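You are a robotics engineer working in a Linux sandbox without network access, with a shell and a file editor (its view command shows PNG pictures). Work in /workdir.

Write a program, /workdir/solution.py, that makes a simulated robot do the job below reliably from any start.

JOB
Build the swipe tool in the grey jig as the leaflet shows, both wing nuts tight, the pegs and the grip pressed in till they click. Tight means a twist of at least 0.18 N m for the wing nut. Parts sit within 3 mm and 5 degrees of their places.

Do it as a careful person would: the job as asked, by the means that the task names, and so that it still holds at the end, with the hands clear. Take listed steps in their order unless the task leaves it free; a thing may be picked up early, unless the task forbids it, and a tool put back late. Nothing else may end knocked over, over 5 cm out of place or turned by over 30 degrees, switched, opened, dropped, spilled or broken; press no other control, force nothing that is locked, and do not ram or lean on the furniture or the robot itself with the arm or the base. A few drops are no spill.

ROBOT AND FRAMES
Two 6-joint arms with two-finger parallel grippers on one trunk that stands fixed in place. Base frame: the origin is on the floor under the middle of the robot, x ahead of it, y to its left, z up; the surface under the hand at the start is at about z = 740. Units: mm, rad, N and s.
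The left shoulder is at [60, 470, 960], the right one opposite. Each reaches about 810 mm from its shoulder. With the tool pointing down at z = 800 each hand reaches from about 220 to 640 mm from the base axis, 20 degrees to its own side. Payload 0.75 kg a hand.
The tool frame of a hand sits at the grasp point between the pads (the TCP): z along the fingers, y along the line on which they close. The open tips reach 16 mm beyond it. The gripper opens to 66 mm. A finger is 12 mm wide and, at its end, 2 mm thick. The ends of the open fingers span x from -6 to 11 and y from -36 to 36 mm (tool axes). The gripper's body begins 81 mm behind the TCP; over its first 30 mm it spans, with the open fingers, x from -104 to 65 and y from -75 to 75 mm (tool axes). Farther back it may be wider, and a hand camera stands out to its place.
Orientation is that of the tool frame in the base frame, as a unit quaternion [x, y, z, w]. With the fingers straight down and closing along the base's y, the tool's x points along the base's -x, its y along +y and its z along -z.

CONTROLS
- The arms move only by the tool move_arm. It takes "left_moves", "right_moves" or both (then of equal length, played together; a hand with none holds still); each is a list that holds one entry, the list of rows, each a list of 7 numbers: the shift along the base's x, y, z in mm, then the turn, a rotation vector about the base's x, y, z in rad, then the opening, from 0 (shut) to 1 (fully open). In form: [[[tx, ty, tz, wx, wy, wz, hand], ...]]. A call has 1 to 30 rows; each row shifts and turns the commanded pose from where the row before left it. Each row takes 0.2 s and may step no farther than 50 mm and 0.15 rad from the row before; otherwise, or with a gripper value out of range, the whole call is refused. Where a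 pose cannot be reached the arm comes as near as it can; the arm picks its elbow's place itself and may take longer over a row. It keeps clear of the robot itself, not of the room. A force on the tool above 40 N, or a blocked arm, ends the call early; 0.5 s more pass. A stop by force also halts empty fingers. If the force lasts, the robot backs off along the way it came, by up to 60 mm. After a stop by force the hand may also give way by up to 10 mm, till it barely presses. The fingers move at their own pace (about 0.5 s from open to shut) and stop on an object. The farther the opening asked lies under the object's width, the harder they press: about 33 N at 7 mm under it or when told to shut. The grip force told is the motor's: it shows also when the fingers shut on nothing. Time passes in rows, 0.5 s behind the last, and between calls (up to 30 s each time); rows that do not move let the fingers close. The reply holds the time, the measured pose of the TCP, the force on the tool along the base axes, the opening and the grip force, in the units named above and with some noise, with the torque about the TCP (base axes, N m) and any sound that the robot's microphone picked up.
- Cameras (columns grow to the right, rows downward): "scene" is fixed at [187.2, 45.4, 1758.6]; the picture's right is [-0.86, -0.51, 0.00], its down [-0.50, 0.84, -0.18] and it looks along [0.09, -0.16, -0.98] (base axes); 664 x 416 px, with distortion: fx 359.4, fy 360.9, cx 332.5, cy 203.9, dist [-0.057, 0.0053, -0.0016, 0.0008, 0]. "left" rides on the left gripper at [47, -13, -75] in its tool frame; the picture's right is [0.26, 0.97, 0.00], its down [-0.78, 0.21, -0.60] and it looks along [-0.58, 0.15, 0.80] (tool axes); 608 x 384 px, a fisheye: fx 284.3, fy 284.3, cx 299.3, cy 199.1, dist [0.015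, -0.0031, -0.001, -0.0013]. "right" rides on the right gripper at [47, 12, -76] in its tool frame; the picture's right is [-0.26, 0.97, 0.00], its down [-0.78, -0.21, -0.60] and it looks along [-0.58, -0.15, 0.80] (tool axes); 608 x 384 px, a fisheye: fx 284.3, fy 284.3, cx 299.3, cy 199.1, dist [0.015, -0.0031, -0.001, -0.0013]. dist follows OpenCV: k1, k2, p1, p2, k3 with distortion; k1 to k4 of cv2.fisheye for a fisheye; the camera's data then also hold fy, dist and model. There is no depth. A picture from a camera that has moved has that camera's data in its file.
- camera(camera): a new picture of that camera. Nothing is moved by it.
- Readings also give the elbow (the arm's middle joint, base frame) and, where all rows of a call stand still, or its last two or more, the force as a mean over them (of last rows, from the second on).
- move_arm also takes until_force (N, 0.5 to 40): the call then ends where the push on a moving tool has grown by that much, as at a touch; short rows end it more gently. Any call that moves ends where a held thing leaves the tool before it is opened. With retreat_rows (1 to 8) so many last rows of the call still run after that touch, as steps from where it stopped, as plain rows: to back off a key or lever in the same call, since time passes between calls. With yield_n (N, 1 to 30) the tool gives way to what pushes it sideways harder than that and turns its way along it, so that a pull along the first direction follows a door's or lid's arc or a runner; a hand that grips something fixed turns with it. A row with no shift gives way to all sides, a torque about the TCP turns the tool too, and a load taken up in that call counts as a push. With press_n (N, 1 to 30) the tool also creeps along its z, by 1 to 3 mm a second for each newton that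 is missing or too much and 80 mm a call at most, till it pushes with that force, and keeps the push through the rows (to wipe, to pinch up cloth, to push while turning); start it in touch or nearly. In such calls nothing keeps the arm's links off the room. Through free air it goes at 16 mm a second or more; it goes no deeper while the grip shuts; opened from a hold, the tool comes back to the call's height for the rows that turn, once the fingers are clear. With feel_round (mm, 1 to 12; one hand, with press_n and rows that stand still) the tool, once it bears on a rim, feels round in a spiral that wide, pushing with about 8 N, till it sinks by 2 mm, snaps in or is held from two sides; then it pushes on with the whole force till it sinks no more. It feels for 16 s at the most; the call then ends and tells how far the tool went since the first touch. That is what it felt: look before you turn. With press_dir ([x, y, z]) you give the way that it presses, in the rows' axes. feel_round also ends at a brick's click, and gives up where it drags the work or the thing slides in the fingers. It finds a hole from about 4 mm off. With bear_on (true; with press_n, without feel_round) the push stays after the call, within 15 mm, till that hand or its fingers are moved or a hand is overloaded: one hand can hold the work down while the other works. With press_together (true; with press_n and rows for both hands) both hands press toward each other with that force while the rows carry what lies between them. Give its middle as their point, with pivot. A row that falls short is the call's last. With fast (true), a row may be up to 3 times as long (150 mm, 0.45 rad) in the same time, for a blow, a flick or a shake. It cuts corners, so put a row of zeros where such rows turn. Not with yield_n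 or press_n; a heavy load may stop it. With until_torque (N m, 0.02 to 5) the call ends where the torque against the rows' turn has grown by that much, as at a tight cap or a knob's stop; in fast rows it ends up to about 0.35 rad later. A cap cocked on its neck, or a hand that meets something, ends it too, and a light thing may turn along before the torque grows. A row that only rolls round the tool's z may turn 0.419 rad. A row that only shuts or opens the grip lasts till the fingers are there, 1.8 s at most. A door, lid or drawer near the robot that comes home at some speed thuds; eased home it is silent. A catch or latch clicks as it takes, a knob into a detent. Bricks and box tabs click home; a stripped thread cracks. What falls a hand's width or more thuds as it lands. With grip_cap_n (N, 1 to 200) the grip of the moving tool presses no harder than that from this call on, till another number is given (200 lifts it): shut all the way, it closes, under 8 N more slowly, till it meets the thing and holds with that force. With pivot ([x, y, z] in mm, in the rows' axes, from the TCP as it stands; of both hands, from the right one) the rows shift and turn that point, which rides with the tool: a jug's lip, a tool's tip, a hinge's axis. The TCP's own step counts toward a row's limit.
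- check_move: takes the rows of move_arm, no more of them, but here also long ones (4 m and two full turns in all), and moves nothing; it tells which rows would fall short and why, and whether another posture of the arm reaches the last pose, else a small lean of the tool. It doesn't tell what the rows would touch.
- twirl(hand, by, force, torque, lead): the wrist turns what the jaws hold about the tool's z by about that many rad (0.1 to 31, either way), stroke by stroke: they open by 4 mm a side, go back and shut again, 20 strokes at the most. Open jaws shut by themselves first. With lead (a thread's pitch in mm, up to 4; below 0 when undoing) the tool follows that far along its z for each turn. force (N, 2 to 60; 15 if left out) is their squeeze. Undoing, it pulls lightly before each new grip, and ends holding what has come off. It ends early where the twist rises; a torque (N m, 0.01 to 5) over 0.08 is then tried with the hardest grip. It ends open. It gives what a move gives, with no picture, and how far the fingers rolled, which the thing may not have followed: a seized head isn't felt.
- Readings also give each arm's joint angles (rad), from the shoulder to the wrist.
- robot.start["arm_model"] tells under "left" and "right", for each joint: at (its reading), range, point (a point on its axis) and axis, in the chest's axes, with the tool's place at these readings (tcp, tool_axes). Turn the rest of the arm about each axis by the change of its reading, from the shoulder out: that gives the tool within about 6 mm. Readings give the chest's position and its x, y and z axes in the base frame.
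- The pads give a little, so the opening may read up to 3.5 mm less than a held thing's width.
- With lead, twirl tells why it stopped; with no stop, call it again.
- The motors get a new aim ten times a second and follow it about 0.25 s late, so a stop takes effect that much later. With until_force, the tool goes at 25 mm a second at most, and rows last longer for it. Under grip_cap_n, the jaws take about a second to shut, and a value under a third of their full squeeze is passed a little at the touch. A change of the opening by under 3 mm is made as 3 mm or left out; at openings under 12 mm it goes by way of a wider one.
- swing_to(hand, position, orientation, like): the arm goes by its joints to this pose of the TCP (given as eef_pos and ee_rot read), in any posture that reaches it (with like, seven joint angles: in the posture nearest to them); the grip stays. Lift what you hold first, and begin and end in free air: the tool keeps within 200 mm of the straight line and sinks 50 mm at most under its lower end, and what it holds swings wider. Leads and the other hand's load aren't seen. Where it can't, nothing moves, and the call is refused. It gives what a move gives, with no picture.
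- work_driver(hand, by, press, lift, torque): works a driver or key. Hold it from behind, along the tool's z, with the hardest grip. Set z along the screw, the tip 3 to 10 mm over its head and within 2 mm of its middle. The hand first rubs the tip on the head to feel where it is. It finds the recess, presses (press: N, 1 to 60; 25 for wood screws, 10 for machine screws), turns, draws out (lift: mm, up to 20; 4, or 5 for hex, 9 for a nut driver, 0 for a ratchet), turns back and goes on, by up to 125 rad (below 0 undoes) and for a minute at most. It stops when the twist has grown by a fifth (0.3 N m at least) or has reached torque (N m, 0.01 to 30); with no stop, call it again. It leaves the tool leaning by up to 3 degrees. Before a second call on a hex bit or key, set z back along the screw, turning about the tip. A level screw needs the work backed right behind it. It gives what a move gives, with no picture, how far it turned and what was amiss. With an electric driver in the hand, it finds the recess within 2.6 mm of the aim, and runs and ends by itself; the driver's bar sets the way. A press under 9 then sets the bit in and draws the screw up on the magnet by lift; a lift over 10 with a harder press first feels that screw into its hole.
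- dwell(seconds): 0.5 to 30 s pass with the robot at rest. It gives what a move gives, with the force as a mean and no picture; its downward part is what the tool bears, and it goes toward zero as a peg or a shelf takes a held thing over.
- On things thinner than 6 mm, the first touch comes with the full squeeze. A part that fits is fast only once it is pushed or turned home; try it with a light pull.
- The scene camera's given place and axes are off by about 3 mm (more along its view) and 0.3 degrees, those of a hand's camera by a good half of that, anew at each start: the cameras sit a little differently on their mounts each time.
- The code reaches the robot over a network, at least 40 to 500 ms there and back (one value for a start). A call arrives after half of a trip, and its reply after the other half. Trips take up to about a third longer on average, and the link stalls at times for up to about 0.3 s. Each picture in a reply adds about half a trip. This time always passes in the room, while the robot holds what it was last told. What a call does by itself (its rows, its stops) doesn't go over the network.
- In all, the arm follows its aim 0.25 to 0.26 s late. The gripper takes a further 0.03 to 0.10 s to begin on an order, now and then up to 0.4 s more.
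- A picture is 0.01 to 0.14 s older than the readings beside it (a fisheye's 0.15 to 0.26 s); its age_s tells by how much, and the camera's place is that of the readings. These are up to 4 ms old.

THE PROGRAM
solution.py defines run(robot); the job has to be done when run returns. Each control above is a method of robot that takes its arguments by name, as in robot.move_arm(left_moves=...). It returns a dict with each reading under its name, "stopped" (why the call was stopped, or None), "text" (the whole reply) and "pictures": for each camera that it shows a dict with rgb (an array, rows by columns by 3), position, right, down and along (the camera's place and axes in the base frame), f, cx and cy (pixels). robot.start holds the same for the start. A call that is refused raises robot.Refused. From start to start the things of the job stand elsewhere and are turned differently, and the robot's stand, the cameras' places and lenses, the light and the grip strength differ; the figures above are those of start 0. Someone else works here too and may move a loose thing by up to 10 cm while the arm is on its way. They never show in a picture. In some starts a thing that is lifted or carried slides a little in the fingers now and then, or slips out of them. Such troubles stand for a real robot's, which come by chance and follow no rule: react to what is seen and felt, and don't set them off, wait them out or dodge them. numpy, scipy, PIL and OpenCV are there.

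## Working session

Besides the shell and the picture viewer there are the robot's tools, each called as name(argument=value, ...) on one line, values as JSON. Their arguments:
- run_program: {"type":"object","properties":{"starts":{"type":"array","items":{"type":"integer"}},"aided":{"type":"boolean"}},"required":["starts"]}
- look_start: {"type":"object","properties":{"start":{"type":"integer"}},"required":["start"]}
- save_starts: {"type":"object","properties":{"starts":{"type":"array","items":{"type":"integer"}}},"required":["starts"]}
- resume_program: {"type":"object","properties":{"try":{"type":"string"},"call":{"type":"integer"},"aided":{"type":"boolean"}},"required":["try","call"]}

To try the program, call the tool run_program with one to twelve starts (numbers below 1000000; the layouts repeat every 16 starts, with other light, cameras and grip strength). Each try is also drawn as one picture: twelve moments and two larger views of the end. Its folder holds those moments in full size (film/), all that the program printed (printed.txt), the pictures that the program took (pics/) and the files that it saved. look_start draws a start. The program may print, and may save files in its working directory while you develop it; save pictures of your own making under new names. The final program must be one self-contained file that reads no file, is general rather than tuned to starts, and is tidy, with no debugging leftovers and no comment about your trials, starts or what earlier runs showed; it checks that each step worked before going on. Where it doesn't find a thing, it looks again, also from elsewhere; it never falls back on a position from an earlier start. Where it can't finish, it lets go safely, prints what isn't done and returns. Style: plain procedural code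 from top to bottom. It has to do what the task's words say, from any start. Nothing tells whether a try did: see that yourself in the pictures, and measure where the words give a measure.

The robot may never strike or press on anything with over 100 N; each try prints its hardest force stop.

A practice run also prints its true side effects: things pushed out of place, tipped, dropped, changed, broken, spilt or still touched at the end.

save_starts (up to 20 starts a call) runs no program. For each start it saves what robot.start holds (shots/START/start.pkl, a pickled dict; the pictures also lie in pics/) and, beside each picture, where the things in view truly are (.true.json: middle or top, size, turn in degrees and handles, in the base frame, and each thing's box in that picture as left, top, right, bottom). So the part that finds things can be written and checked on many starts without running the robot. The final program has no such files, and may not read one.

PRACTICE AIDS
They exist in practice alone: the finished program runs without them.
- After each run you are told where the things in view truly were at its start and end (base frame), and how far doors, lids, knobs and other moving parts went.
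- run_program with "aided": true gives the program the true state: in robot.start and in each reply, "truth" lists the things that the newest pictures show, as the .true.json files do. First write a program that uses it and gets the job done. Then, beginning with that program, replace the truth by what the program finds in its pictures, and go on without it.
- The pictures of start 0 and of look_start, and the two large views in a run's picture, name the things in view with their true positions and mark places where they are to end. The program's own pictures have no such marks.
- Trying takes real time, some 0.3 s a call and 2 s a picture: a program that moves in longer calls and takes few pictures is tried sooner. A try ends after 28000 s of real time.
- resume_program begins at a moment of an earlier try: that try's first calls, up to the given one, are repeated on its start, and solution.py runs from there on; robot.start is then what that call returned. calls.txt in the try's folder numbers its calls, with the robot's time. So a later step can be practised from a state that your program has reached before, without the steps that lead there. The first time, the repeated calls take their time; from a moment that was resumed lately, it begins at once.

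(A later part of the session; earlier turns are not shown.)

```bash
cd /workdir/dev && wc -l src/* && cat src/00_head.py src/10_math.py src/20_arm.py
```

```text
   29 src/00_head.py
   79 src/10_math.py
  254 src/20_arm.py
  172 src/30_cam.py
   29 src/35_shapes.py
   58 src/36_parts.py
   29 src/37_hand.py
  114 src/40_calib.py
   83 src/42_search.py
   69 src/45_find.py
  106 src/50_move.py
   68 src/55_survey.py
  108 src/60_grasp.py
   32 src/61_seats.py
  123 src/62_stock.py
   80 src/64_locate.py
  118 src/65_plan.py
  124 src/70_carry.py
   57 src/75_insert.py
  135 src/80_nut.py
   82 src/90_main.py
 1949 total
"""Builds the swipe tool in its jig: sheet, rubber strip, clamp bar, wing nuts, pegs, grip.

The jig serves as a calibration target: every hand-camera picture of it refines the arms' joint
offsets, so that all poses here are true poses in the base frame (mm, rad). Parts are located by
fitting their edges to the pictures.
"""
from contextlib import suppress
from functools import lru_cache

import cv2
import numpy as np
from scipy.spatial import ConvexHull
from scipy.spatial.transform import Rotation

X, Y, Z = np.eye(3)
DOWN = np.diag([-1.0, 1.0, -1.0])
TABLE = 740.0


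class Record:
    def __init__(self, **fields):
        vars(self).update(fields)


class Failed(Exception):
    """A step did not work."""


world = Record(dice=np.random.default_rng(0))
# ---------------------------------------------------------------- poses

def rot(vector):
    return cv2.Rodrigues(np.asarray(vector, float))[0]


def turn(axis, degrees):
    return rot(np.asarray(axis, float) * np.radians(degrees))


def pose(rotation=np.eye(3), position=(0, 0, 0)):
    T = np.eye(4)
    T[:3, :3], T[:3, 3] = rotation, position
    return T


def shift(x, y, z):
    return pose(position=(x, y, z))


def raised(T, height):
    return shift(0, 0, height) @ T


def spin(axis, degrees):
    return pose(turn(axis, degrees))


def inv(T):
    return pose(T[:3, :3].T, -T[:3, :3].T @ T[:3, 3])


def apply(T, points):
    return np.asarray(points, float) @ T[:3, :3].T + T[:3, 3]


def unit(v):
    return v / (np.sqrt(np.einsum("...i,...i", v, v))[..., None] + 1e-12)


def gap(A, B):
    """Shift and rotation vector that lead from pose B to pose A."""
    return np.r_[A[:3, 3] - B[:3, 3], Rotation.from_matrix(A[:3, :3] @ B[:3, :3].T).as_rotvec()]


def small(twist):
    """Pose of a shift and rotation vector, or a stack of such."""
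    T = np.zeros(twist.shape[:-1] + (4, 4))
    T[..., :3, :3] = Rotation.from_rotvec(twist[..., 3:].reshape(-1, 3)).as_matrix().reshape(T[..., :3, :3].shape)
    T[..., :3, 3], T[..., 3, 3] = twist[..., :3], 1
    return T


def blend(A, B, share):
    d = gap(B, A) * share
    return pose(rot(d[3:]) @ A[:3, :3], A[:3, 3] + d[:3])


def adjoint(T):
    """Carries a twist from the frame T to the frame that T is given in."""
    R = T[:3, :3]
    return np.block([[R, np.cross(T[:3, 3], R.T).T], [np.zeros((3, 3)), R]])


def facing(heading, lean=0.0, roll=0.0):
    """Tool pointing down, its tip leaning towards the heading (camera side low), all in degrees."""
    return turn(Z, heading) @ turn(Y, -lean) @ turn(X, roll) @ DOWN


def bearing(v):
    return np.degrees(np.arctan2(v[1], v[0]))


def angle(a, b):
    return np.degrees(np.arccos(np.clip(unit(a) @ unit(b), -1, 1)))


def wrap(degrees, period=360):
    return (degrees + period / 2) % period - period / 2
# ---------------------------------------------------------------- arms

JOINT_AXES = (2, 1, 1, 2, 1, 2)
JOINT_LOW = np.array([-2.8, -1.3, 0.34, -2.85, 0.22, -2.9])
JOINT_HIGH = np.array([2.8, 1.4, 2.6, 2.85, 2.1, 2.9])
JOINT_NOISE = np.array([1.8, 1.8, 3, 6, 4, 7]) * 1e-3
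BACK_OFF = np.array([8, 26, 20, 22, 18, 22]) * 1e-3
BIAS_LIMIT = np.array([8, 8, 10, 0.04, 0.04, 0.04])
JOINT_STIFFNESS = np.array([200, 280, 260, 90, 90, 10]) * 1e3
FULL_OPEN = 66.0
FINGERTIP, PAD = np.array([3.5, 0, 15.7]), np.array([3.5, 0, 11.5])


def chain(arm, angles):
    """Nominal tool pose, and the twist of each joint, for the given joint angles."""
    R, point, twists = np.eye(3), arm.shoulder, np.zeros((6, 6))
    for i, length in enumerate((0, arm.upper, arm.fore, 0, 0, arm.hand)):
        a = R[:, JOINT_AXES[i]]
        twists[:, i] = (point[1] * a[2] - point[2] * a[1], point[2] * a[0] - point[0] * a[2],
                        point[0] * a[1] - point[1] * a[0], *a)
        R = rot(a * angles[i]) @ R
        point = point + length * R[:, 2]
    return pose(R, point), twists


def nominal_pose(arm, angles):
    return chain(arm, angles)[0]


def nominal_angles(arm, T):
    """Elbow-up joint angles for one nominal tool pose or a stack of them."""
    d = T[..., :3, 3] - arm.hand * T[..., :3, 2] - arm.shoulder
    a0, out = np.arctan2(d[..., 1], d[..., 0]), np.hypot(d[..., 0], d[..., 1])
    cosine = (out ** 2 + d[..., 2] ** 2 - arm.upper ** 2 - arm.fore ** 2) / (2 * arm.upper * arm.fore)
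    a2 = np.arccos(np.clip(cosine, -1, 1))
    a1 = np.arctan2(out, d[..., 2]) - np.arctan2(arm.fore * np.sin(a2), arm.upper + arm.fore * np.cos(a2))
    c0, s0, c, s = np.cos(a0), np.sin(a0), np.cos(a1 + a2), np.sin(a1 + a2)
    back = np.stack([c0 * c, s0 * c, -s, -s0, c0, 0 * c, c0 * s, s0 * s, c], -1)
    M = back.reshape(a0.shape + (3, 3)) @ T[..., :3, :3]
    return np.stack([a0, a1, a2, np.arctan2(M[..., 1, 2], M[..., 0, 2]),
                     np.arccos(np.clip(M[..., 2, 2], -1, 1)), np.arctan2(M[..., 2, 1], -M[..., 2, 0])], -1)


def footing(arm):
    """How the whole arm truly stands, against its nominal place."""
    return shift(*arm.shoulder) @ small(world.state[arm.states[18:]]) @ shift(*-arm.shoulder)


def tool_at(arm, angles):
    return footing(arm) @ nominal_pose(arm, angles)


def angles_for(arm, T):
    return nominal_angles(arm, inv(footing(arm)) @ T)


def slack(arm, angles):
    """Distance of true joint angles from the nearest limit; negative where a pose is out of reach."""
    angles = angles - world.state[arm.states[:6]]
    return np.minimum((angles - JOINT_LOW) * (1, 2, 0.45, 1, 1, 1), (JOINT_HIGH - angles) * (1, 2, 1, 1, 1, 1)).min(-1)


def reach(arm, tools):
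    return slack(arm, angles_for(arm, tools))


def read_pose(name, reply):
    return pose(Rotation.from_quat(reply[name + "_ee_rot"]).as_matrix(), reply[name + "_eef_pos"])


def make_arm(name, index, start):
    model = start["arm_model"][name]
    chest = pose(np.array(start["chest axes"]).T, start["chest position"])
    shoulder, elbow, wrist, tcp = apply(chest, model["point"] + [model["tcp"]])[[1, 3, 5, 7]]
    arm = Record(name=name, shoulder=shoulder, upper=np.linalg.norm(elbow - shoulder),
                 fore=np.linalg.norm(wrist - elbow), hand=np.linalg.norm(tcp - wrist),
                 side=np.sign(shoulder[1]), states=24 * index + np.arange(24), held=None, parked=False,
                 oriented=False)
    reading = pose(Rotation.from_matrix(chest[:3, :3] @ np.transpose(model["tool_axes"])).as_matrix(), tcp)
    arm.mount = inv(reading) @ camera_pose(start["pictures"][name])
    arm.reading = arm.aim = arm.last_look = nominal_angles(arm, reading)
    arm.width = arm.opening = FULL_OPEN
    arm.way, arm.bias, arm.landings = np.zeros(6), np.zeros(6), 0
    arm.play = np.array([2.7, 11, 8.3, 2.5, 4.5, 2]) * 1e-3
    arm.doubt = np.tile(np.diag([0.005, 0.0012]) ** 2, (6, 1, 1))
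    arm.command, arm.adrift = command_for(arm, arm.reading), False
    return arm


def trailing(arm, angles):
    """How far each joint trails its command: by the arm's weight, and by friction in the way that it turns."""
    upper, fore = np.sin(angles[1]), np.sin(angles[1] + angles[2])
    return arm.way * arm.play - (0, 0.023 * upper + 0.003 * fore, 0.009 * fore, 0, 0, 0)


def command_for(arm, angles):
    return nominal_pose(arm, angles + trailing(arm, angles))


def offsets(arm, reading):
    """True minus read joint angles; the local part fades away from where it was last seen."""
    state = world.state[arm.states]
    return state[:6] + state[12:18] * np.exp(-np.linalg.norm(reading - arm.last_look) / LOCAL_RANGE)


def true_angles(arm):
    return arm.reading + offsets(arm, arm.reading)


def tool(arm):
    return tool_at(arm, true_angles(arm))


def note(reply):
    for arm in world.arms:
        arm.reading = nominal_angles(arm, read_pose(arm.name, reply))
        arm.width = reply[arm.name + "_width"]
    world.reply = reply


def restart(arm):
    """The robot has given up its commanded pose; the next free move will show where that now is."""
    arm.aim, arm.way = arm.reading, np.zeros(6)
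    arm.command, arm.adrift = command_for(arm, arm.reading), True


def send(arm, commands, **options):
    """Plays commanded poses, one to a row, at the arm's present opening; returns the replies' text."""
    rows = []
    for T in commands:
        step = gap(T, arm.command)
        parts = int(np.ceil(max(np.linalg.norm(step[:3]) / 48, np.linalg.norm(step[3:]) / 0.14, 1)))
        step = np.r_[(step[:3] / parts).round(1), (step[3:] / parts).round(4)]
        rows += [[*map(float, step), float(np.clip(arm.opening / FULL_OPEN, 0, 1))]] * parts
        arm.command = pose(rot(parts * step[3:]) @ arm.command[:3, :3], arm.command[:3, 3] + parts * step[:3])
    heard = ""
    for first in range(0, len(rows), 30):
        reply = world.robot.move_arm(**{arm.name + "_moves": [rows[first:first + 30]]}, **options)
        note(reply)
        heard += reply["text"]
        trace(arm, rows[first:first + 30], reply)  # DBG
        if reply["stopped"]:
            restart(arm)
            raise Failed(reply["stopped"].split(";")[0])
    return heard


def learn_play(arm, travel):
    """Tracks the robot's commanded pose, and each joint's play, from how far the joints have stopped short."""
    command = nominal_angles(arm, arm.command)
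    arm.doubt += np.linalg.norm(travel) * np.diag([0.002, 0.0003]) ** 2
    for j in np.flatnonzero((travel * arm.way > 0.015) & (abs(arm.aim - arm.reading) < 0.04)):
        h, miss = np.array([1, arm.way[j]]), arm.aim[j] - arm.reading[j]
        gain = arm.doubt[j] @ h / (h @ arm.doubt[j] @ h + JOINT_NOISE[j] ** 2)
        command[j] -= gain[0] * miss
        arm.play[j] = np.clip(arm.play[j] + gain[1] * miss, 0.001, 0.03)
        arm.doubt[j] -= np.outer(gain, h @ arm.doubt[j])
    arm.command = nominal_pose(arm, command)


def drive(arm, path, learn=True):
    """Follows true joint angles, leading each joint by its play in the way that it turns."""
    before, commands = arm.reading, []
    arm.aim, arm.way = arm.reading, np.zeros(6)
    for angles in path:
        step = angles - offsets(arm, angles - world.state[arm.states[:6]]) - arm.aim
        step[abs(step) < 3e-4] = 0
        arm.aim, arm.way = arm.aim + step, np.where(step == 0, arm.way, np.sign(step))
        commands.append(command_for(arm, arm.aim))
    send(arm, commands + commands[-1:])
    if np.linalg.norm(gap(nominal_pose(arm, arm.aim), nominal_pose(arm, arm.reading)) * (1, 1, 1, 900, 900, 900)) > 35:
        print('   restart in drive', vec(gap(nominal_pose(arm, arm.aim), nominal_pose(arm, arm.reading)) * DEG))  # DBG
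        restart(arm)
    elif arm.adrift:
        arm.command, arm.adrift = command_for(arm, arm.reading), (arm.way * (arm.reading - before))[1] < 0.015
    elif learn and arm.reading[2] > 0.55:
        learn_play(arm, arm.reading - before)


def line(arm, A, B, step=25.0):
    """Joint angles along the straight way between two tool poses."""
    d = gap(B, A)
    rows = int(np.ceil(max(np.linalg.norm(d[:3]), 250 * np.linalg.norm(d[3:]), 1e-3) / step))
    return angles_for(arm, np.array([blend(A, B, (k + 1) / rows) for k in range(rows)]))


def sweep(a, b):
    """Joint angles along the straight way between two postures."""
    rows = int(np.ceil(max((abs(b - a) * [600, 600, 500, 250, 300, 250]).max(), 1) / 28))
    return a + np.outer(np.arange(1, rows + 1) / rows, b - a)


def jacobian(arm, point):
    """Shift of a point and turn of the tool per joint angle."""
    twists = adjoint(footing(arm)) @ chain(arm, true_angles(arm))[1]
    return np.vstack([twists[:3] + np.cross(twists[3:].T, point).T, twists[3:]])


def aimed_off(arm, T, point=PAD):
    """Joint angles to ask for, so that the tool's point gets to where it is at T."""
    return angles_for(arm, pose(rot(arm.bias[3:]) @ T[:3, :3], apply(T, point) + arm.bias[:3]) @ shift(*-point))


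def land(arm, T, point=PAD, tolerance=0.5, tries=8):
    """Comes down to T along one short way, so that the joints' play repeats and can be aimed off."""
    back = angles_for(arm, raised(T, 14)) - angles_for(arm, T)
    back = np.where(back < 0, -1, 1) * np.maximum(abs(back), BACK_OFF)
    for attempt in range(tries):
        drive(arm, aimed_off(arm, T, point) + np.outer((1, 1, 0.58, 0.32, 0.16, 0.06, 0), back), learn=False)
        miss = gap(T @ shift(*point), tool(arm) @ shift(*point))
        arm.bias = np.clip(arm.bias + miss / (1.15 + 0.55 * min(arm.landings, 5)), -BIAS_LIMIT, BIAS_LIMIT)
        arm.landings += 1
        error = np.linalg.norm(miss * (1, 1, 0.2, 15, 15, 25))
        if error < tolerance * (1 + 0.06 * attempt):
            break
    if np.linalg.norm(miss[:3]) > 10:
        restart(arm)
        raise Failed(f"the {arm.name} arm falls short")
    return error


def sink(arm, depth, step=6.0, up=Z):
    """Lowers the command straight down from a landing."""
    rows = int(abs(depth) / step) + 1
    send(arm, [shift(*-up * depth * min(k / rows, 1)) @ arm.command for k in range(1, rows + 2)])


def feel_down(arm, depth):
    """Sinks by millimetres, so far or until something bears the tool by some newtons; tells whether the way was free."""
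    pads = apply(tool(arm), PAD)
    levels, patience = [pads[2]], max(round(2.7 * (jacobian(arm, pads)[2] ** 2 / JOINT_STIFFNESS).sum()), 3)
    while levels[0] - levels[-1] < depth:
        sink(arm, 1)
        levels.append(apply(tool(arm), PAD)[2])
        if len(levels) > patience + 1 and levels[-1 - patience] - levels[-1] < 1:
            print('     felt', vec(-np.diff(levels)))  # DBG
            return False
    return True


def stir(arm):
    """Takes the tool round in a small spiral; tells whether it has sunk meanwhile."""
    base, level = arm.command, apply(tool(arm), PAD)[2]
    send(arm, [shift(*turn(Z, 45 * k) @ X * min(k / 4, 2.5)) @ base for k in range(1, 19)] + [base] * 2)
    print('     stirred', round(level - apply(tool(arm), PAD)[2], 1))  # DBG
    return apply(tool(arm), PAD)[2] < level - 1


def set_fingers(arm, opening, force=200, rows=3):
    opening = min(opening, FULL_OPEN)
    if opening != arm.opening:
        arm.opening = opening
        send(arm, [arm.command] * rows, grip_cap_n=force)
    return arm.width
```

```bash
cd /workdir/dev && cat src/75_insert.py src/90_main.py
```

```text
# ---------------------------------------------------------------- getting a part into its seat

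NUDGES = ((0, 0), (0, 0), (0.9, 0), (-0.9, 0), (0, 0.8), (0, -0.8), (1.8, 0), (-1.8, 0))


def push(arm, seat):
    """Presses the held part straight down, ever harder, unless it stands on a rim; then takes the load off."""
    part, base, fix, heard = arm.held, arm.command, np.zeros(3), ""
    start, pads = where(part)[:3, 3], apply(tool(arm), PAD)
    give = jacobian(arm, pads)[2] / JOINT_STIFFNESS
    for force in range(4, 41, 4):
        heard += send(arm, [nominal_pose(arm, nominal_angles(arm, shift(*fix) @ base) - force * give)] * 2)
        moved, load = where(part)[:3, 3] - start, np.linalg.norm(world.reply[arm.name + "_wrist_force"])
        fix = np.r_[fix[:2] - 0.5 * moved[:2], moved[2]]
        report_push(arm, seat, force, heard)  # DBG
        if force >= 16 and height(part, seat) > seat.entry - 1 or force >= 28 and "snap" in heard or load > 33:
            break
    central = np.linalg.norm((pads - start)[:2]) < 8
    part.fast = central and height(part, seat) < 1.5
    send(arm, [shift(*fix) @ base] * 2)


def line_up(arm, seat, nudge):
    """Brings the held part to just above its seat; the nudge counts along and across the camera's view."""
    def over(room):
        return paddle_pose() @ raised(goal, seat.entry + room - seat.release) @ inv(part.in_hand)

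    part, goal = arm.held, inv(paddle_pose()) @ best_place(arm, paddle_pose() @ seat.goals)
    travel(arm, over(20))
    see_in_hand(arm)
    tip = apply(part.in_hand, (0, 0, -seat.entry * seat.snaps))
    land(arm, over(6), tip, 1, tries=3)
    see_in_hand(arm)
    if part.slid and not part.kind.long:
        raise Failed(f"the {part.kind.name} has slid in the fingers")
    sight = bearing((where(part) - tool(arm) @ lens_in_hand(arm))[:3, 3])
    error = land(arm, shift(*turn(Z, sight) @ (*nudge, 0)) @ over(2.5), tip, 0.4, tries=20)
    report_over(arm, seat, nudge, error)  # DBG


def insert(arm, seat):
    """Lowers the held part onto its studs or presses it into its holes, and lets go."""
    part, level = arm.held, seat.entry - (1 if seat.snaps else 5)
    for nudge in NUDGES:
        line_up(arm, seat, nudge)
        free = feel_down(arm, height(part, seat) - level) or stir(arm) and feel_down(arm, height(part, seat) - level)
        if seat.snaps and height(part, seat) < seat.entry + 1.2:
            push(arm, seat)
        see_in_hand(arm)
        report_over(arm, seat, 'down', 0)  # DBG
        if (free or seat.snaps) and height(part, seat) < seat.entry - 3:
            if not seat.snaps:
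                sink(arm, max(height(part, seat) - seat.release, 0) + 1)
            report_over(arm, seat, 'release', 0)  # DBG
            return let_go(arm)
        back_out(arm, 20)
    raise Failed(f"the {seat.name} does not go in")
# ---------------------------------------------------------------- the job

def clear_the_way():
    """Moves one small part from where the sheet would shut it in; tells whether none is left there."""
    for part in world.parts:
        if not part.kind.long and distance(apply(part.pose, part.kind.points), [(SHEET, paddle_pose())]).min() < 35:
            part = confirm(part)
            move = take(part, staging_places(part, part.kind.rests[0]))
            put_down(move.arm, move.place)
            return False
    return True


def fill(seat):
    """Looks how far a seat's part has got and takes it one step farther; tells whether it is home."""
    loose = [part for part in world.parts if part.kind is seat.kind and part.seat in (None, seat)]
    target = apply(paddle_pose(), seat.place[:3, 3])
    part = confirm(min(loose, key=lambda part: np.linalg.norm(middle(part) - target))) if loose else hunt(seat.kind)
    report_state(part, seat)  # DBG
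    part.seat = None
    home = part.fast and height(part, seat) < seat.place[2, 3] + 1.8 and angle(part.pose[:3, 2], Z) < (6 if seat.snaps else 12)
    if not engaged(part, seat):
        part.fast = False
        move = take(part, paddle_pose() @ seat.goals)
        if move.final:
            insert(move.arm, seat)
        else:
            put_down(move.arm, move.place)
    elif seat.snaps and not home:
        move = plan(part, part.pose[None])
        grasp(part, move)
        push(move.arm, seat)
        let_go(move.arm)
    elif seat.kind is NUT_KIND and not home:
        tighten(part, seat)
    else:
        yaw = bearing((inv(paddle_pose()) @ part.pose)[:, 0]) if seat.kind is NUT_KIND else 0
        part.seat, part.pose = seat, paddle_pose() @ seat.place @ spin(Z, yaw)
    return part.seat is seat


def persist(step, *arguments):
    """Repeats a step until it tells that it is done, tidying up after each mishap."""
    world.misses, mishaps, untidy = [], 0, False
    for _ in range(24):
        try:
            if untidy:
                recover()
            untidy = False
            checkpoint(f'c{world.robot.calls}')  # DBG
            if step(*arguments):
                return
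        except Failed as trouble:
            mishaps, untidy = mishaps + 1, True
            if mishaps > 9:
                raise
            print(f"Trying again: {trouble}.")
    raise Failed("a part keeps coming to lie wrongly")


def run(robot):
    vars(world).update(robot=robot, jig_found=False, parts=[], furniture=[], views=[], misses=[], blanks=[])
    start_calibration()
    world.arms = [make_arm(name, index, robot.start) for index, name in enumerate(("left", "right"))]
    try:
        for arm in world.arms:
            calibrate_arm(arm)
        pin_jig()
        take_stock()
        persist(clear_the_way)
        for seat in SEATS + SEATS[-3:-1]:  # the pegs are checked once more at the end
            persist(fill, seat)
        print("The swipe tool is built.")
    except (Failed, robot.Refused) as trouble:
        undone = [seat.name for seat in SEATS if not any(part.seat is seat for part in world.parts)]
        print(f"Given up: {trouble}. Not done: {', '.join(undone)}.")
    try:
        recover()
        for arm in world.arms:
            park(arm)
    except (Failed, robot.Refused) as trouble:
        print(f"The hands may not be clear: {trouble}.")
```

```bash
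cd /workdir/dev && cat src/50_move.py src/60_grasp.py src/61_seats.py src/64_locate.py
```

```text
# ---------------------------------------------------------------- getting about without collisions

TABLE_TOP = make_shape([box((-2000, 2000), (-2000, 2000), (TABLE - 500, TABLE))])
ROBOT_STAND = make_shape([box((-2000, 170), (-2000, 2000), (0, 870))])


def where(part):
    return tool(part.holder) @ part.in_hand if part.holder else part.pose


def middle(part):
    return apply(where(part), part.kind.middle)


def fixtures():
    jig = [(JIG, jig_pose()), (PLATE, jig_pose()), (PADDLE, paddle_pose())] if world.jig_found else []
    return jig + [(thing.shape, thing.pose) for thing in world.furniture]


def obstacles(but=None):
    parts = [(part.shape, part.pose) for part in world.parts if not part.holder and part is not but]
    return [(TABLE_TOP, np.eye(4)), (ROBOT_STAND, np.eye(4))] + fixtures() + parts


def distance(points, things):
    """Distance of each point from the nearest box of the things, up to 40 mm."""
    flat = np.ascontiguousarray(points.reshape(-1, 3).T, np.float32)
    result = np.full(flat.shape[1], 40.0)
    for shape, T in things:
        local = np.float32(T[:3, :3].T) @ (flat - np.float32(T[:3, 3:]))
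        for centre, half in np.float32(shape.boxes)[..., None]:
            beyond = abs(local - centre) - half
            near = np.flatnonzero(beyond.max(0) < 40)
            beyond = beyond[:, near]
            result[near] = np.minimum(result[near], np.linalg.norm(beyond.clip(0), axis=0) + beyond.max(0).clip(None, 0))
    return result.reshape(points.shape[:-1])


def clearance(tools, opening, things, load=np.zeros((0, 3))):
    """Room to spare round the hand, and the points of its load, at each of the tool poses."""
    points = np.vstack([FINGER_POINTS, FINGER_POINTS * (1, -1, 1), BODY_POINTS, load])
    side = np.r_[np.repeat([0.5, -0.5], len(FINGER_POINTS)), np.zeros(len(BODY_POINTS) + len(load))]
    need = 0.05 * (FINGERTIP[2] - points[:, 2]) * (np.arange(len(points)) < len(points) - len(load))
    points = points + (np.reshape(opening, (-1, 1)) * side)[..., None] * Y
    return (distance(points @ tools[:, :3, :3].swapaxes(1, 2) + tools[:, None, :3, 3], things) - need).min(1)


def ease(arm, tools, opening, things):
    """How comfortably the arm takes each tool pose, and gets there from above; below zero it cannot."""
    result = 40 * np.minimum(reach(arm, tools), reach(arm, raised(tools, 30)) + 0.05)
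    result[(result < 0) | (tools[:, 2, 2] > -0.48)] = -np.inf
    reached, opening = result > 0, np.broadcast_to(opening, result.shape)
    for chunk in np.array_split(np.flatnonzero(reached), 1 + reached.sum() // 1000) if reached.any() else ():
        result[chunk] = np.minimum(result[chunk], 2 * clearance(tools[chunk], opening[chunk], things))
    return result


def load_points(arm):
    """Points of the held part, and of the circle that it may sweep if it dangles."""
    if not arm.held:
        return np.zeros((0, 3))
    return np.vstack([apply(arm.held.in_hand, arm.held.shape.edges[::4, :3]), PAD + arm.held.dangle * spins(15, Y)[:, :3, 0]])


def find_way(arm, T):
    """Joint angles that swing the arm to the tool pose T, raised and drawn in as far as is needed."""
    start, goal, things, best = true_angles(arm), angles_for(arm, T), obstacles(), (-10, None)
    for lift, pull in ((0, 0), (0.06, 0), (0.14, 0), (0.14, 0.3), (0.28, 0), (0.28, 0.4), (0.4, 0.8), (0.1, 0.8)):
        detour = np.array([0, -lift - 0.6 * pull, pull, 0, 0, 0])
        stops = [start, start + detour, goal + detour, goal] if lift else [start, goal]
        path = np.vstack([sweep(a, b) for a, b in zip(stops, stops[1:])])
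        room = clearance(np.array([tool_at(arm, a) for a in [start, *path]]), arm.width, things, load_points(arm))
        spare = room.min() - min(14, room[0] - 0.5, room[-1] - 0.5)
        if len(room) > 8:
            spare = min(spare, room[3:-3].min() - 14)
        if spare > best[0]:
            best = spare, path
        if spare >= 0:
            break
    return best[1]


def travel(arm, T, aside=False):
    """Brings the tool to T, with the other arm out of the way."""
    for other in world.arms:
        if other is not arm and not other.parked and not aside:
            park(other)
    path = find_way(arm, T)
    if path is None:
        raise Failed(f"the {arm.name} arm finds no free way")
    arm.bias, arm.landings, arm.parked = np.zeros(6), 0, aside
    drive(arm, path)


def gaze(arm, point, R, distance):
    """Tool pose of orientation R whose camera has the point in the free part of its picture."""
    lens = lens_in_hand(arm)
    return pose(R, point - R @ apply(lens, distance * unit(np.array([0, -0.3, 1]))))


def park(arm):
    travel(arm, pose(facing(0), (330, arm.side * 450, 980)), aside=True)


def outward(arm, point):
    return bearing(point - arm.shoulder)
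# ---------------------------------------------------------------- ways to hold each kind of part

def grasp_at(point, heading, lean, depth=4.2):
    """Tool pose, in a part's frame, that has the point between the pads, so deep behind their tips."""
    R = facing(heading, lean)
    return pose(R, point - R @ (FINGERTIP - depth * Z))


def reaching(point, heading, lean, below):
    """Such a grasp whose lowest corner reaches so far below the point."""
    return grasp_at(point, heading, lean, (below - 5 * abs(np.sin(np.radians(lean)))) / np.cos(np.radians(lean)))


def make_grasps(rows):
    """Rows of tool pose, width between the pads, and cost."""
    poses, widths, costs = map(np.array, zip(*rows))
    return Record(poses=poses, widths=widths, costs=costs)


def strip_grasps(shape, heft):
    """By the long edges; off the middle the weight twists the grip, and on a flat top little edge is left."""
    (x, _, z), (half, _, _) = shape.boxes[0]
    return make_grasps((reaching((x, y, z), heading, lean, z + under), 2 * half + 1.8,
                        heft * abs(y) + (under < 0) * 8 / z + abs(lean) / 100)
                       for y in (0, -12, 12, -26, 26, -38, 38) for heading in (90, -90) for lean in range(-45, 56, 5)
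                       for under in (4.5, -0.4))


def all_round(point, width):
    """Grasps that close along one line, from every side round it."""
    return [(grasp_at(point, heading, lean), width, 0) for heading in (0, 180) for lean in range(-180, 180, 5)]


def grip_grasps():
    """By the flanks from above or below, or by the top and between the pins where it lies on a flank."""
    return make_grasps((shift(0, 0, 7) @ spin(X, roll) @ reaching((x, 0, 0), heading, lean, below), 14 if roll % 180 else 26,
                        abs(x) / 10 + abs(lean) / 50 + (5 - below) / 3)
                       for roll in (0, 90, 180, 270) for x in ([0] if roll else (0, -20, 20, -34, 34))
                       for heading in (0, 180) for lean in range(-50, 51, 10) for below in (4, 1.5))


def make_kind(name, shape, stands_out, levels, rests, lies=(), twins=(np.eye(4),), grasps=None, force=200, tips=(),
              middle=None):
    """Stands_out: a measure that is high on it in pictures. Levels: heights at which its outline is sought.
    Rests: how it lies on a flat top, the handiest way first; tips: slants from which it falls back to that.
    Lies: how else it may be found. Twins: turns that leave it looking the same."""
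    points = np.vstack(shape.solids)
    seen = shape.edges[:, :3]
    middle = (seen.min(0) + seen.max(0)) / 2 if middle is None else np.array(middle)
    levers = np.sqrt((np.cross((seen - middle)[:, None], np.eye(3)) ** 2).sum(2).mean(0))
    return Record(name=name, shape=shape, stands_out=stands_out, levels=levels, grasps=grasps, force=force, points=points,
                  middle=middle, levers=levers, long=np.ptp(seen, axis=0).max() > 60, along=np.eye(3)[levers.argmin()],
                  rests=rests, tips=[np.eye(4), *tips],
                  lies=np.array([*rests, *lies]) @ shift(*-middle),
                  twins=shift(*middle) @ np.array(twins) @ shift(*-middle))


def plain(kind, T):
    """The twin of a pose that is most like the kind's resting poses."""
    twins = T @ kind.twins
    return twins[np.argmax(2 * twins[:, 2, 2] - twins[:, 2, 0])]


def spins(step, axis=Z):
    return np.array([spin(axis, degrees) for degrees in range(0, 360, step)])


def tinted(hue, tolerance, reach, darkest=0.2, brightest=3):
    """A measure of how much of a colour lies round each point of a picture."""
    def measure(colours):
        level = colours.mean(-1)
        off = np.linalg.norm(colours / (3 * level[..., None] + 1e-6) - np.divide(hue, sum(hue)), axis=-1)
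        return blur(np.float32(np.exp(-0.5 * (off / tolerance) ** 2) * (level > darkest) * (level < brightest)), reach)
    return measure


def relief(colours):
    """Brightness of small uncoloured spots against their surroundings."""
    light = (100 * np.log(colours.mean(-1).clip(0.08, 2)) + 180).clip(0, 255).astype(np.uint8)
    return (np.float32(light) - cv2.medianBlur(light, 25)).clip(-25, 25) * tinted((1, 1, 1), 0.06, 0.3)(colours)


def glinting(colours):
    return blur(abs(relief(colours)), 4.5)


def light_in_shade(colours):
    return blur(relief(colours).clip(0), 3) * blur(-relief(colours).clip(None, 0), 6)


UPRIGHT, LYING = np.eye(4), spin(Y, 90)
LEAFLET_KIND = make_kind("leaflet", LEAFLET, tinted((1, 1, 1), 0.05, 10), [7], [spin(Y, 36)])
LEAFLET_KIND.lies = np.array([shift(0, 0, -7) @ spin(Y, 36)])
BLOCK_KIND = make_kind("parts block", BLOCK, tinted((1, 0.8, 0.55), 0.05, 25), [14], [UPRIGHT])
SHEET_KIND = make_kind("sheet", SHEET, tinted((1, 0.33, 0.6), 0.1, 8), [7, 21], [UPRIGHT], [], spins(180, X),
                       strip_grasps(SHEET, 0.08), 10)
RUBBER_KIND = make_kind("rubber strip", RUBBER, tinted((1, 1, 1), 0.06, 4, 0, 0.36), [7, 21], [UPRIGHT], [], spins(180, X),
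                        strip_grasps(RUBBER, 0.05), 15)
BAR_KIND = make_kind("clamp bar", BAR, tinted((1, 1, 1), 0.07, 4, 0.36), [7, 28], [UPRIGHT], [], spins(180, X),
                     strip_grasps(BAR, 0.25))
NUT_KIND = make_kind("wing nut", NUT, glinting, [7, 14, 21, 28], [UPRIGHT, LYING], [spin(Y, 65), spin(Y, 115)], spins(180),
                     make_grasps(all_round((0, 0, 13), 32)), 20, [spin(Y, tip) for tip in (-20, 20, -34, 34)])
PEG_KIND = make_kind("peg", PEG, light_in_shade, [7, 14, 21, 28], [LYING], [spin(Y, tip) for tip in (0, 70, 110, 180)], spins(2),
                     make_grasps(all_round((0, 0, 14), 14)), middle=(0, 0, 11))
GRIP_KIND = make_kind("grip", GRIP, tinted((0.33, 1, 1), 0.09, 6, 0.15), [14, 28], [UPRIGHT],
                      [spin(X, tip) for tip in (-35, 35, -90, 90, 180)], spins(180), grip_grasps(),
                      tips=[spin(axis, tip * way) for axis, tip in ((X, 34), (X, 56), (Y, 80)) for way in (-1, 1)],
                      middle=(0, 0, 7))
# ---------------------------------------------------------------- the leaflet's steps

def make_seat(name, kind, place, entry, release, turns, joints=((0, 0, 0),), snaps=False):
    """Place: in the paddle's frame. Entry, release: heights at which the part first touches, and is let go.
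    Turns: ways round that it may go in. Joints: points of the part that have to match the paddle."""
    return Record(name=name, kind=kind, place=shift(*place), entry=entry, release=release, joints=joints, snaps=snaps,
                  goals=shift(*place[:2], release) @ turns)


HOLES = ((0, -STUD, 0), (0, STUD, 0))
SEATS = [make_seat("sheet", SHEET_KIND, (0, 0, 0), STUD_TOP, 8, np.array([spin(Y, -tip) for tip in (0, 3, 6)]), (*HOLES, (30, 0, 0))),
         make_seat("rubber strip", RUBBER_KIND, (0, 0, 2), STUD_TOP, 10, spins(180), HOLES),
         make_seat("clamp bar", BAR_KIND, (0, 0, 5), STUD_TOP, 13, spins(180), HOLES),
         make_seat("first wing nut", NUT_KIND, (0, -STUD, 11), STUD_TOP, 18, spins(10)),
         make_seat("second wing nut", NUT_KIND, (0, STUD, 11), STUD_TOP, 18, spins(10)),
         make_seat("first peg", PEG_KIND, (0, -PEG_HOLE, 0), 7.6, 2, spins(10), snaps=True),
         make_seat("second peg", PEG_KIND, (0, PEG_HOLE, 0), 7.6, 2, spins(10), snaps=True),
         make_seat("grip", GRIP_KIND, (np.mean(GRIP_HOLES), 0, 0), 8, 2, spins(180), ((-32, 0, 0), (32, 0, 0)), True)]


def joints(part, seat):
    return apply(inv(paddle_pose()) @ where(part), seat.joints)


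def height(part, seat):
    return joints(part, seat)[:, 2].max()


def engaged(part, seat):
    """Whether the part is on its studs or in its holes, if not yet home."""
    off = np.linalg.norm((joints(part, seat)[:, None] - apply(seat.place, seat.joints))[..., :2], axis=-1)
    return off.min(1).max() < 6 and height(part, seat) < seat.release + 3.5 and where(part)[2, 2] > 0.9
SURE = 1.4


def pinpoint(kind, guess, views):
    """Best fit of the kind at the guess, or lying any other way close by; a belief over 1 means that it is there."""
    best = search(views, kind.shape, guess[None], spread_of(kind, 1.5, 0.1), 2000, resting(kind, guess[:3, 3]))
    for _ in range(2):
        place = shift(*apply(best.pose, kind.middle)) @ spin(Z, bearing(best.pose[:, 0]))
        best = max(best, seek(kind, place, views), key=lambda found: found.merit)
    best.belief = min(best.match / 0.12, best.merit / np.sqrt(1.2 * len(views)), (best.share / 0.53) ** 2)
    best.belief *= 0.8 ** sum(np.linalg.norm(apply(best.pose, kind.middle) - point) < 10 for point in world.blanks)
    return best


def locate(part, arm=None):
    """Takes close-ups of where the part is thought to be, more of them in doubt; tells whether it is there."""
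    kind, part.seen_by = part.kind, arm or nearest_arm(middle(part))
    views, best = [], Record(pose=part.pose)
    for yaws in ((0, -65, 65), (125, 30, -125)):
        views += close_ups(part.seen_by, apply(best.pose, kind.middle), 150 if kind.long else 115, yaws)
        if not views:
            return False
        best = pinpoint(kind, best.pose, views)
        report_locate(part, best, views)  # DBG
        if not 0.75 < best.belief < SURE:
            break
    if best.belief > 1:
        part.pose, part.belief = plain(kind, best.pose), best.belief
    return best.belief > 1


def gather(kind):
    """Adds what is missing of a kind to the stock, where the survey shows it and close-ups bear it out."""
    def is_new(lead):
        return all(np.linalg.norm(middle(lead) - middle(part)) > 12 for part in world.parts)

    missing, found = sum(seat.kind is kind for seat in SEATS) - sum(part.kind is kind for part in world.parts), []
    for lead in find(kind)[:3 + 2 * missing]:
        if sum(part.belief > SURE for part in found) < missing and is_new(lead) and locate(lead) and is_new(lead):
            found.append(lead)
            world.parts.append(lead)
    found.sort(key=lambda part: -part.belief)
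    world.parts = [part for part in world.parts if part not in found[missing:]]
    return found[:missing]


def take_stock():
    """Surveys the table and finds the leaflet, the block, the parts, and the rest that the strips lie on."""
    survey(apply(jig_pose(), (-30, 0, 0)), 140, 3)
    world.furniture = [lead for lead in find(LEAFLET_KIND)[:1] if lead.merit > 3.5] or world.furniture
    world.layers = {}
    world.furniture += [lead for lead in find(BLOCK_KIND)[:1] if lead.merit > 4]
    strips = [part for kind in (SHEET_KIND, RUBBER_KIND, BAR_KIND) for part in gather(kind) if part.pose[2, 3] > TABLE + 15]
    if strips:
        centre = np.mean([middle(part) for part in strips], 0)
        T = shift(*centre[:2], TABLE) @ spin(Z, bearing(strips[0].pose[:, 1]))
        found = fit(best_views(centre, 8), REST, T, doubt(T, 5, 0.3, 0.2, 1))
        world.furniture.append(Record(shape=REST, pose=found.pose, holder=None))
    for kind in (GRIP_KIND, NUT_KIND, PEG_KIND):
        gather(kind)


def hunt(kind, last_seen=None):
    """Looks for a missing part with new pictures: round where it was last seen, then all over the table."""
    everywhere = apply(jig_pose(), (-30, 0, 0)) + world.dice.uniform(-40, 40, 3)
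    for area in [(last_seen, 85, 1), (everywhere, 120, 4)][last_seen is None:]:
        world.views = []
        survey(*area)
        for part in gather(kind):
            return part
    world.blanks = []
    raise Failed(f"a {kind.name} is nowhere to be seen")


def confirm(part):
    """The part, located anew wherever it has got to."""
    if locate(part):
        return part
    world.parts.remove(part)
    return hunt(part.kind, middle(part))
```

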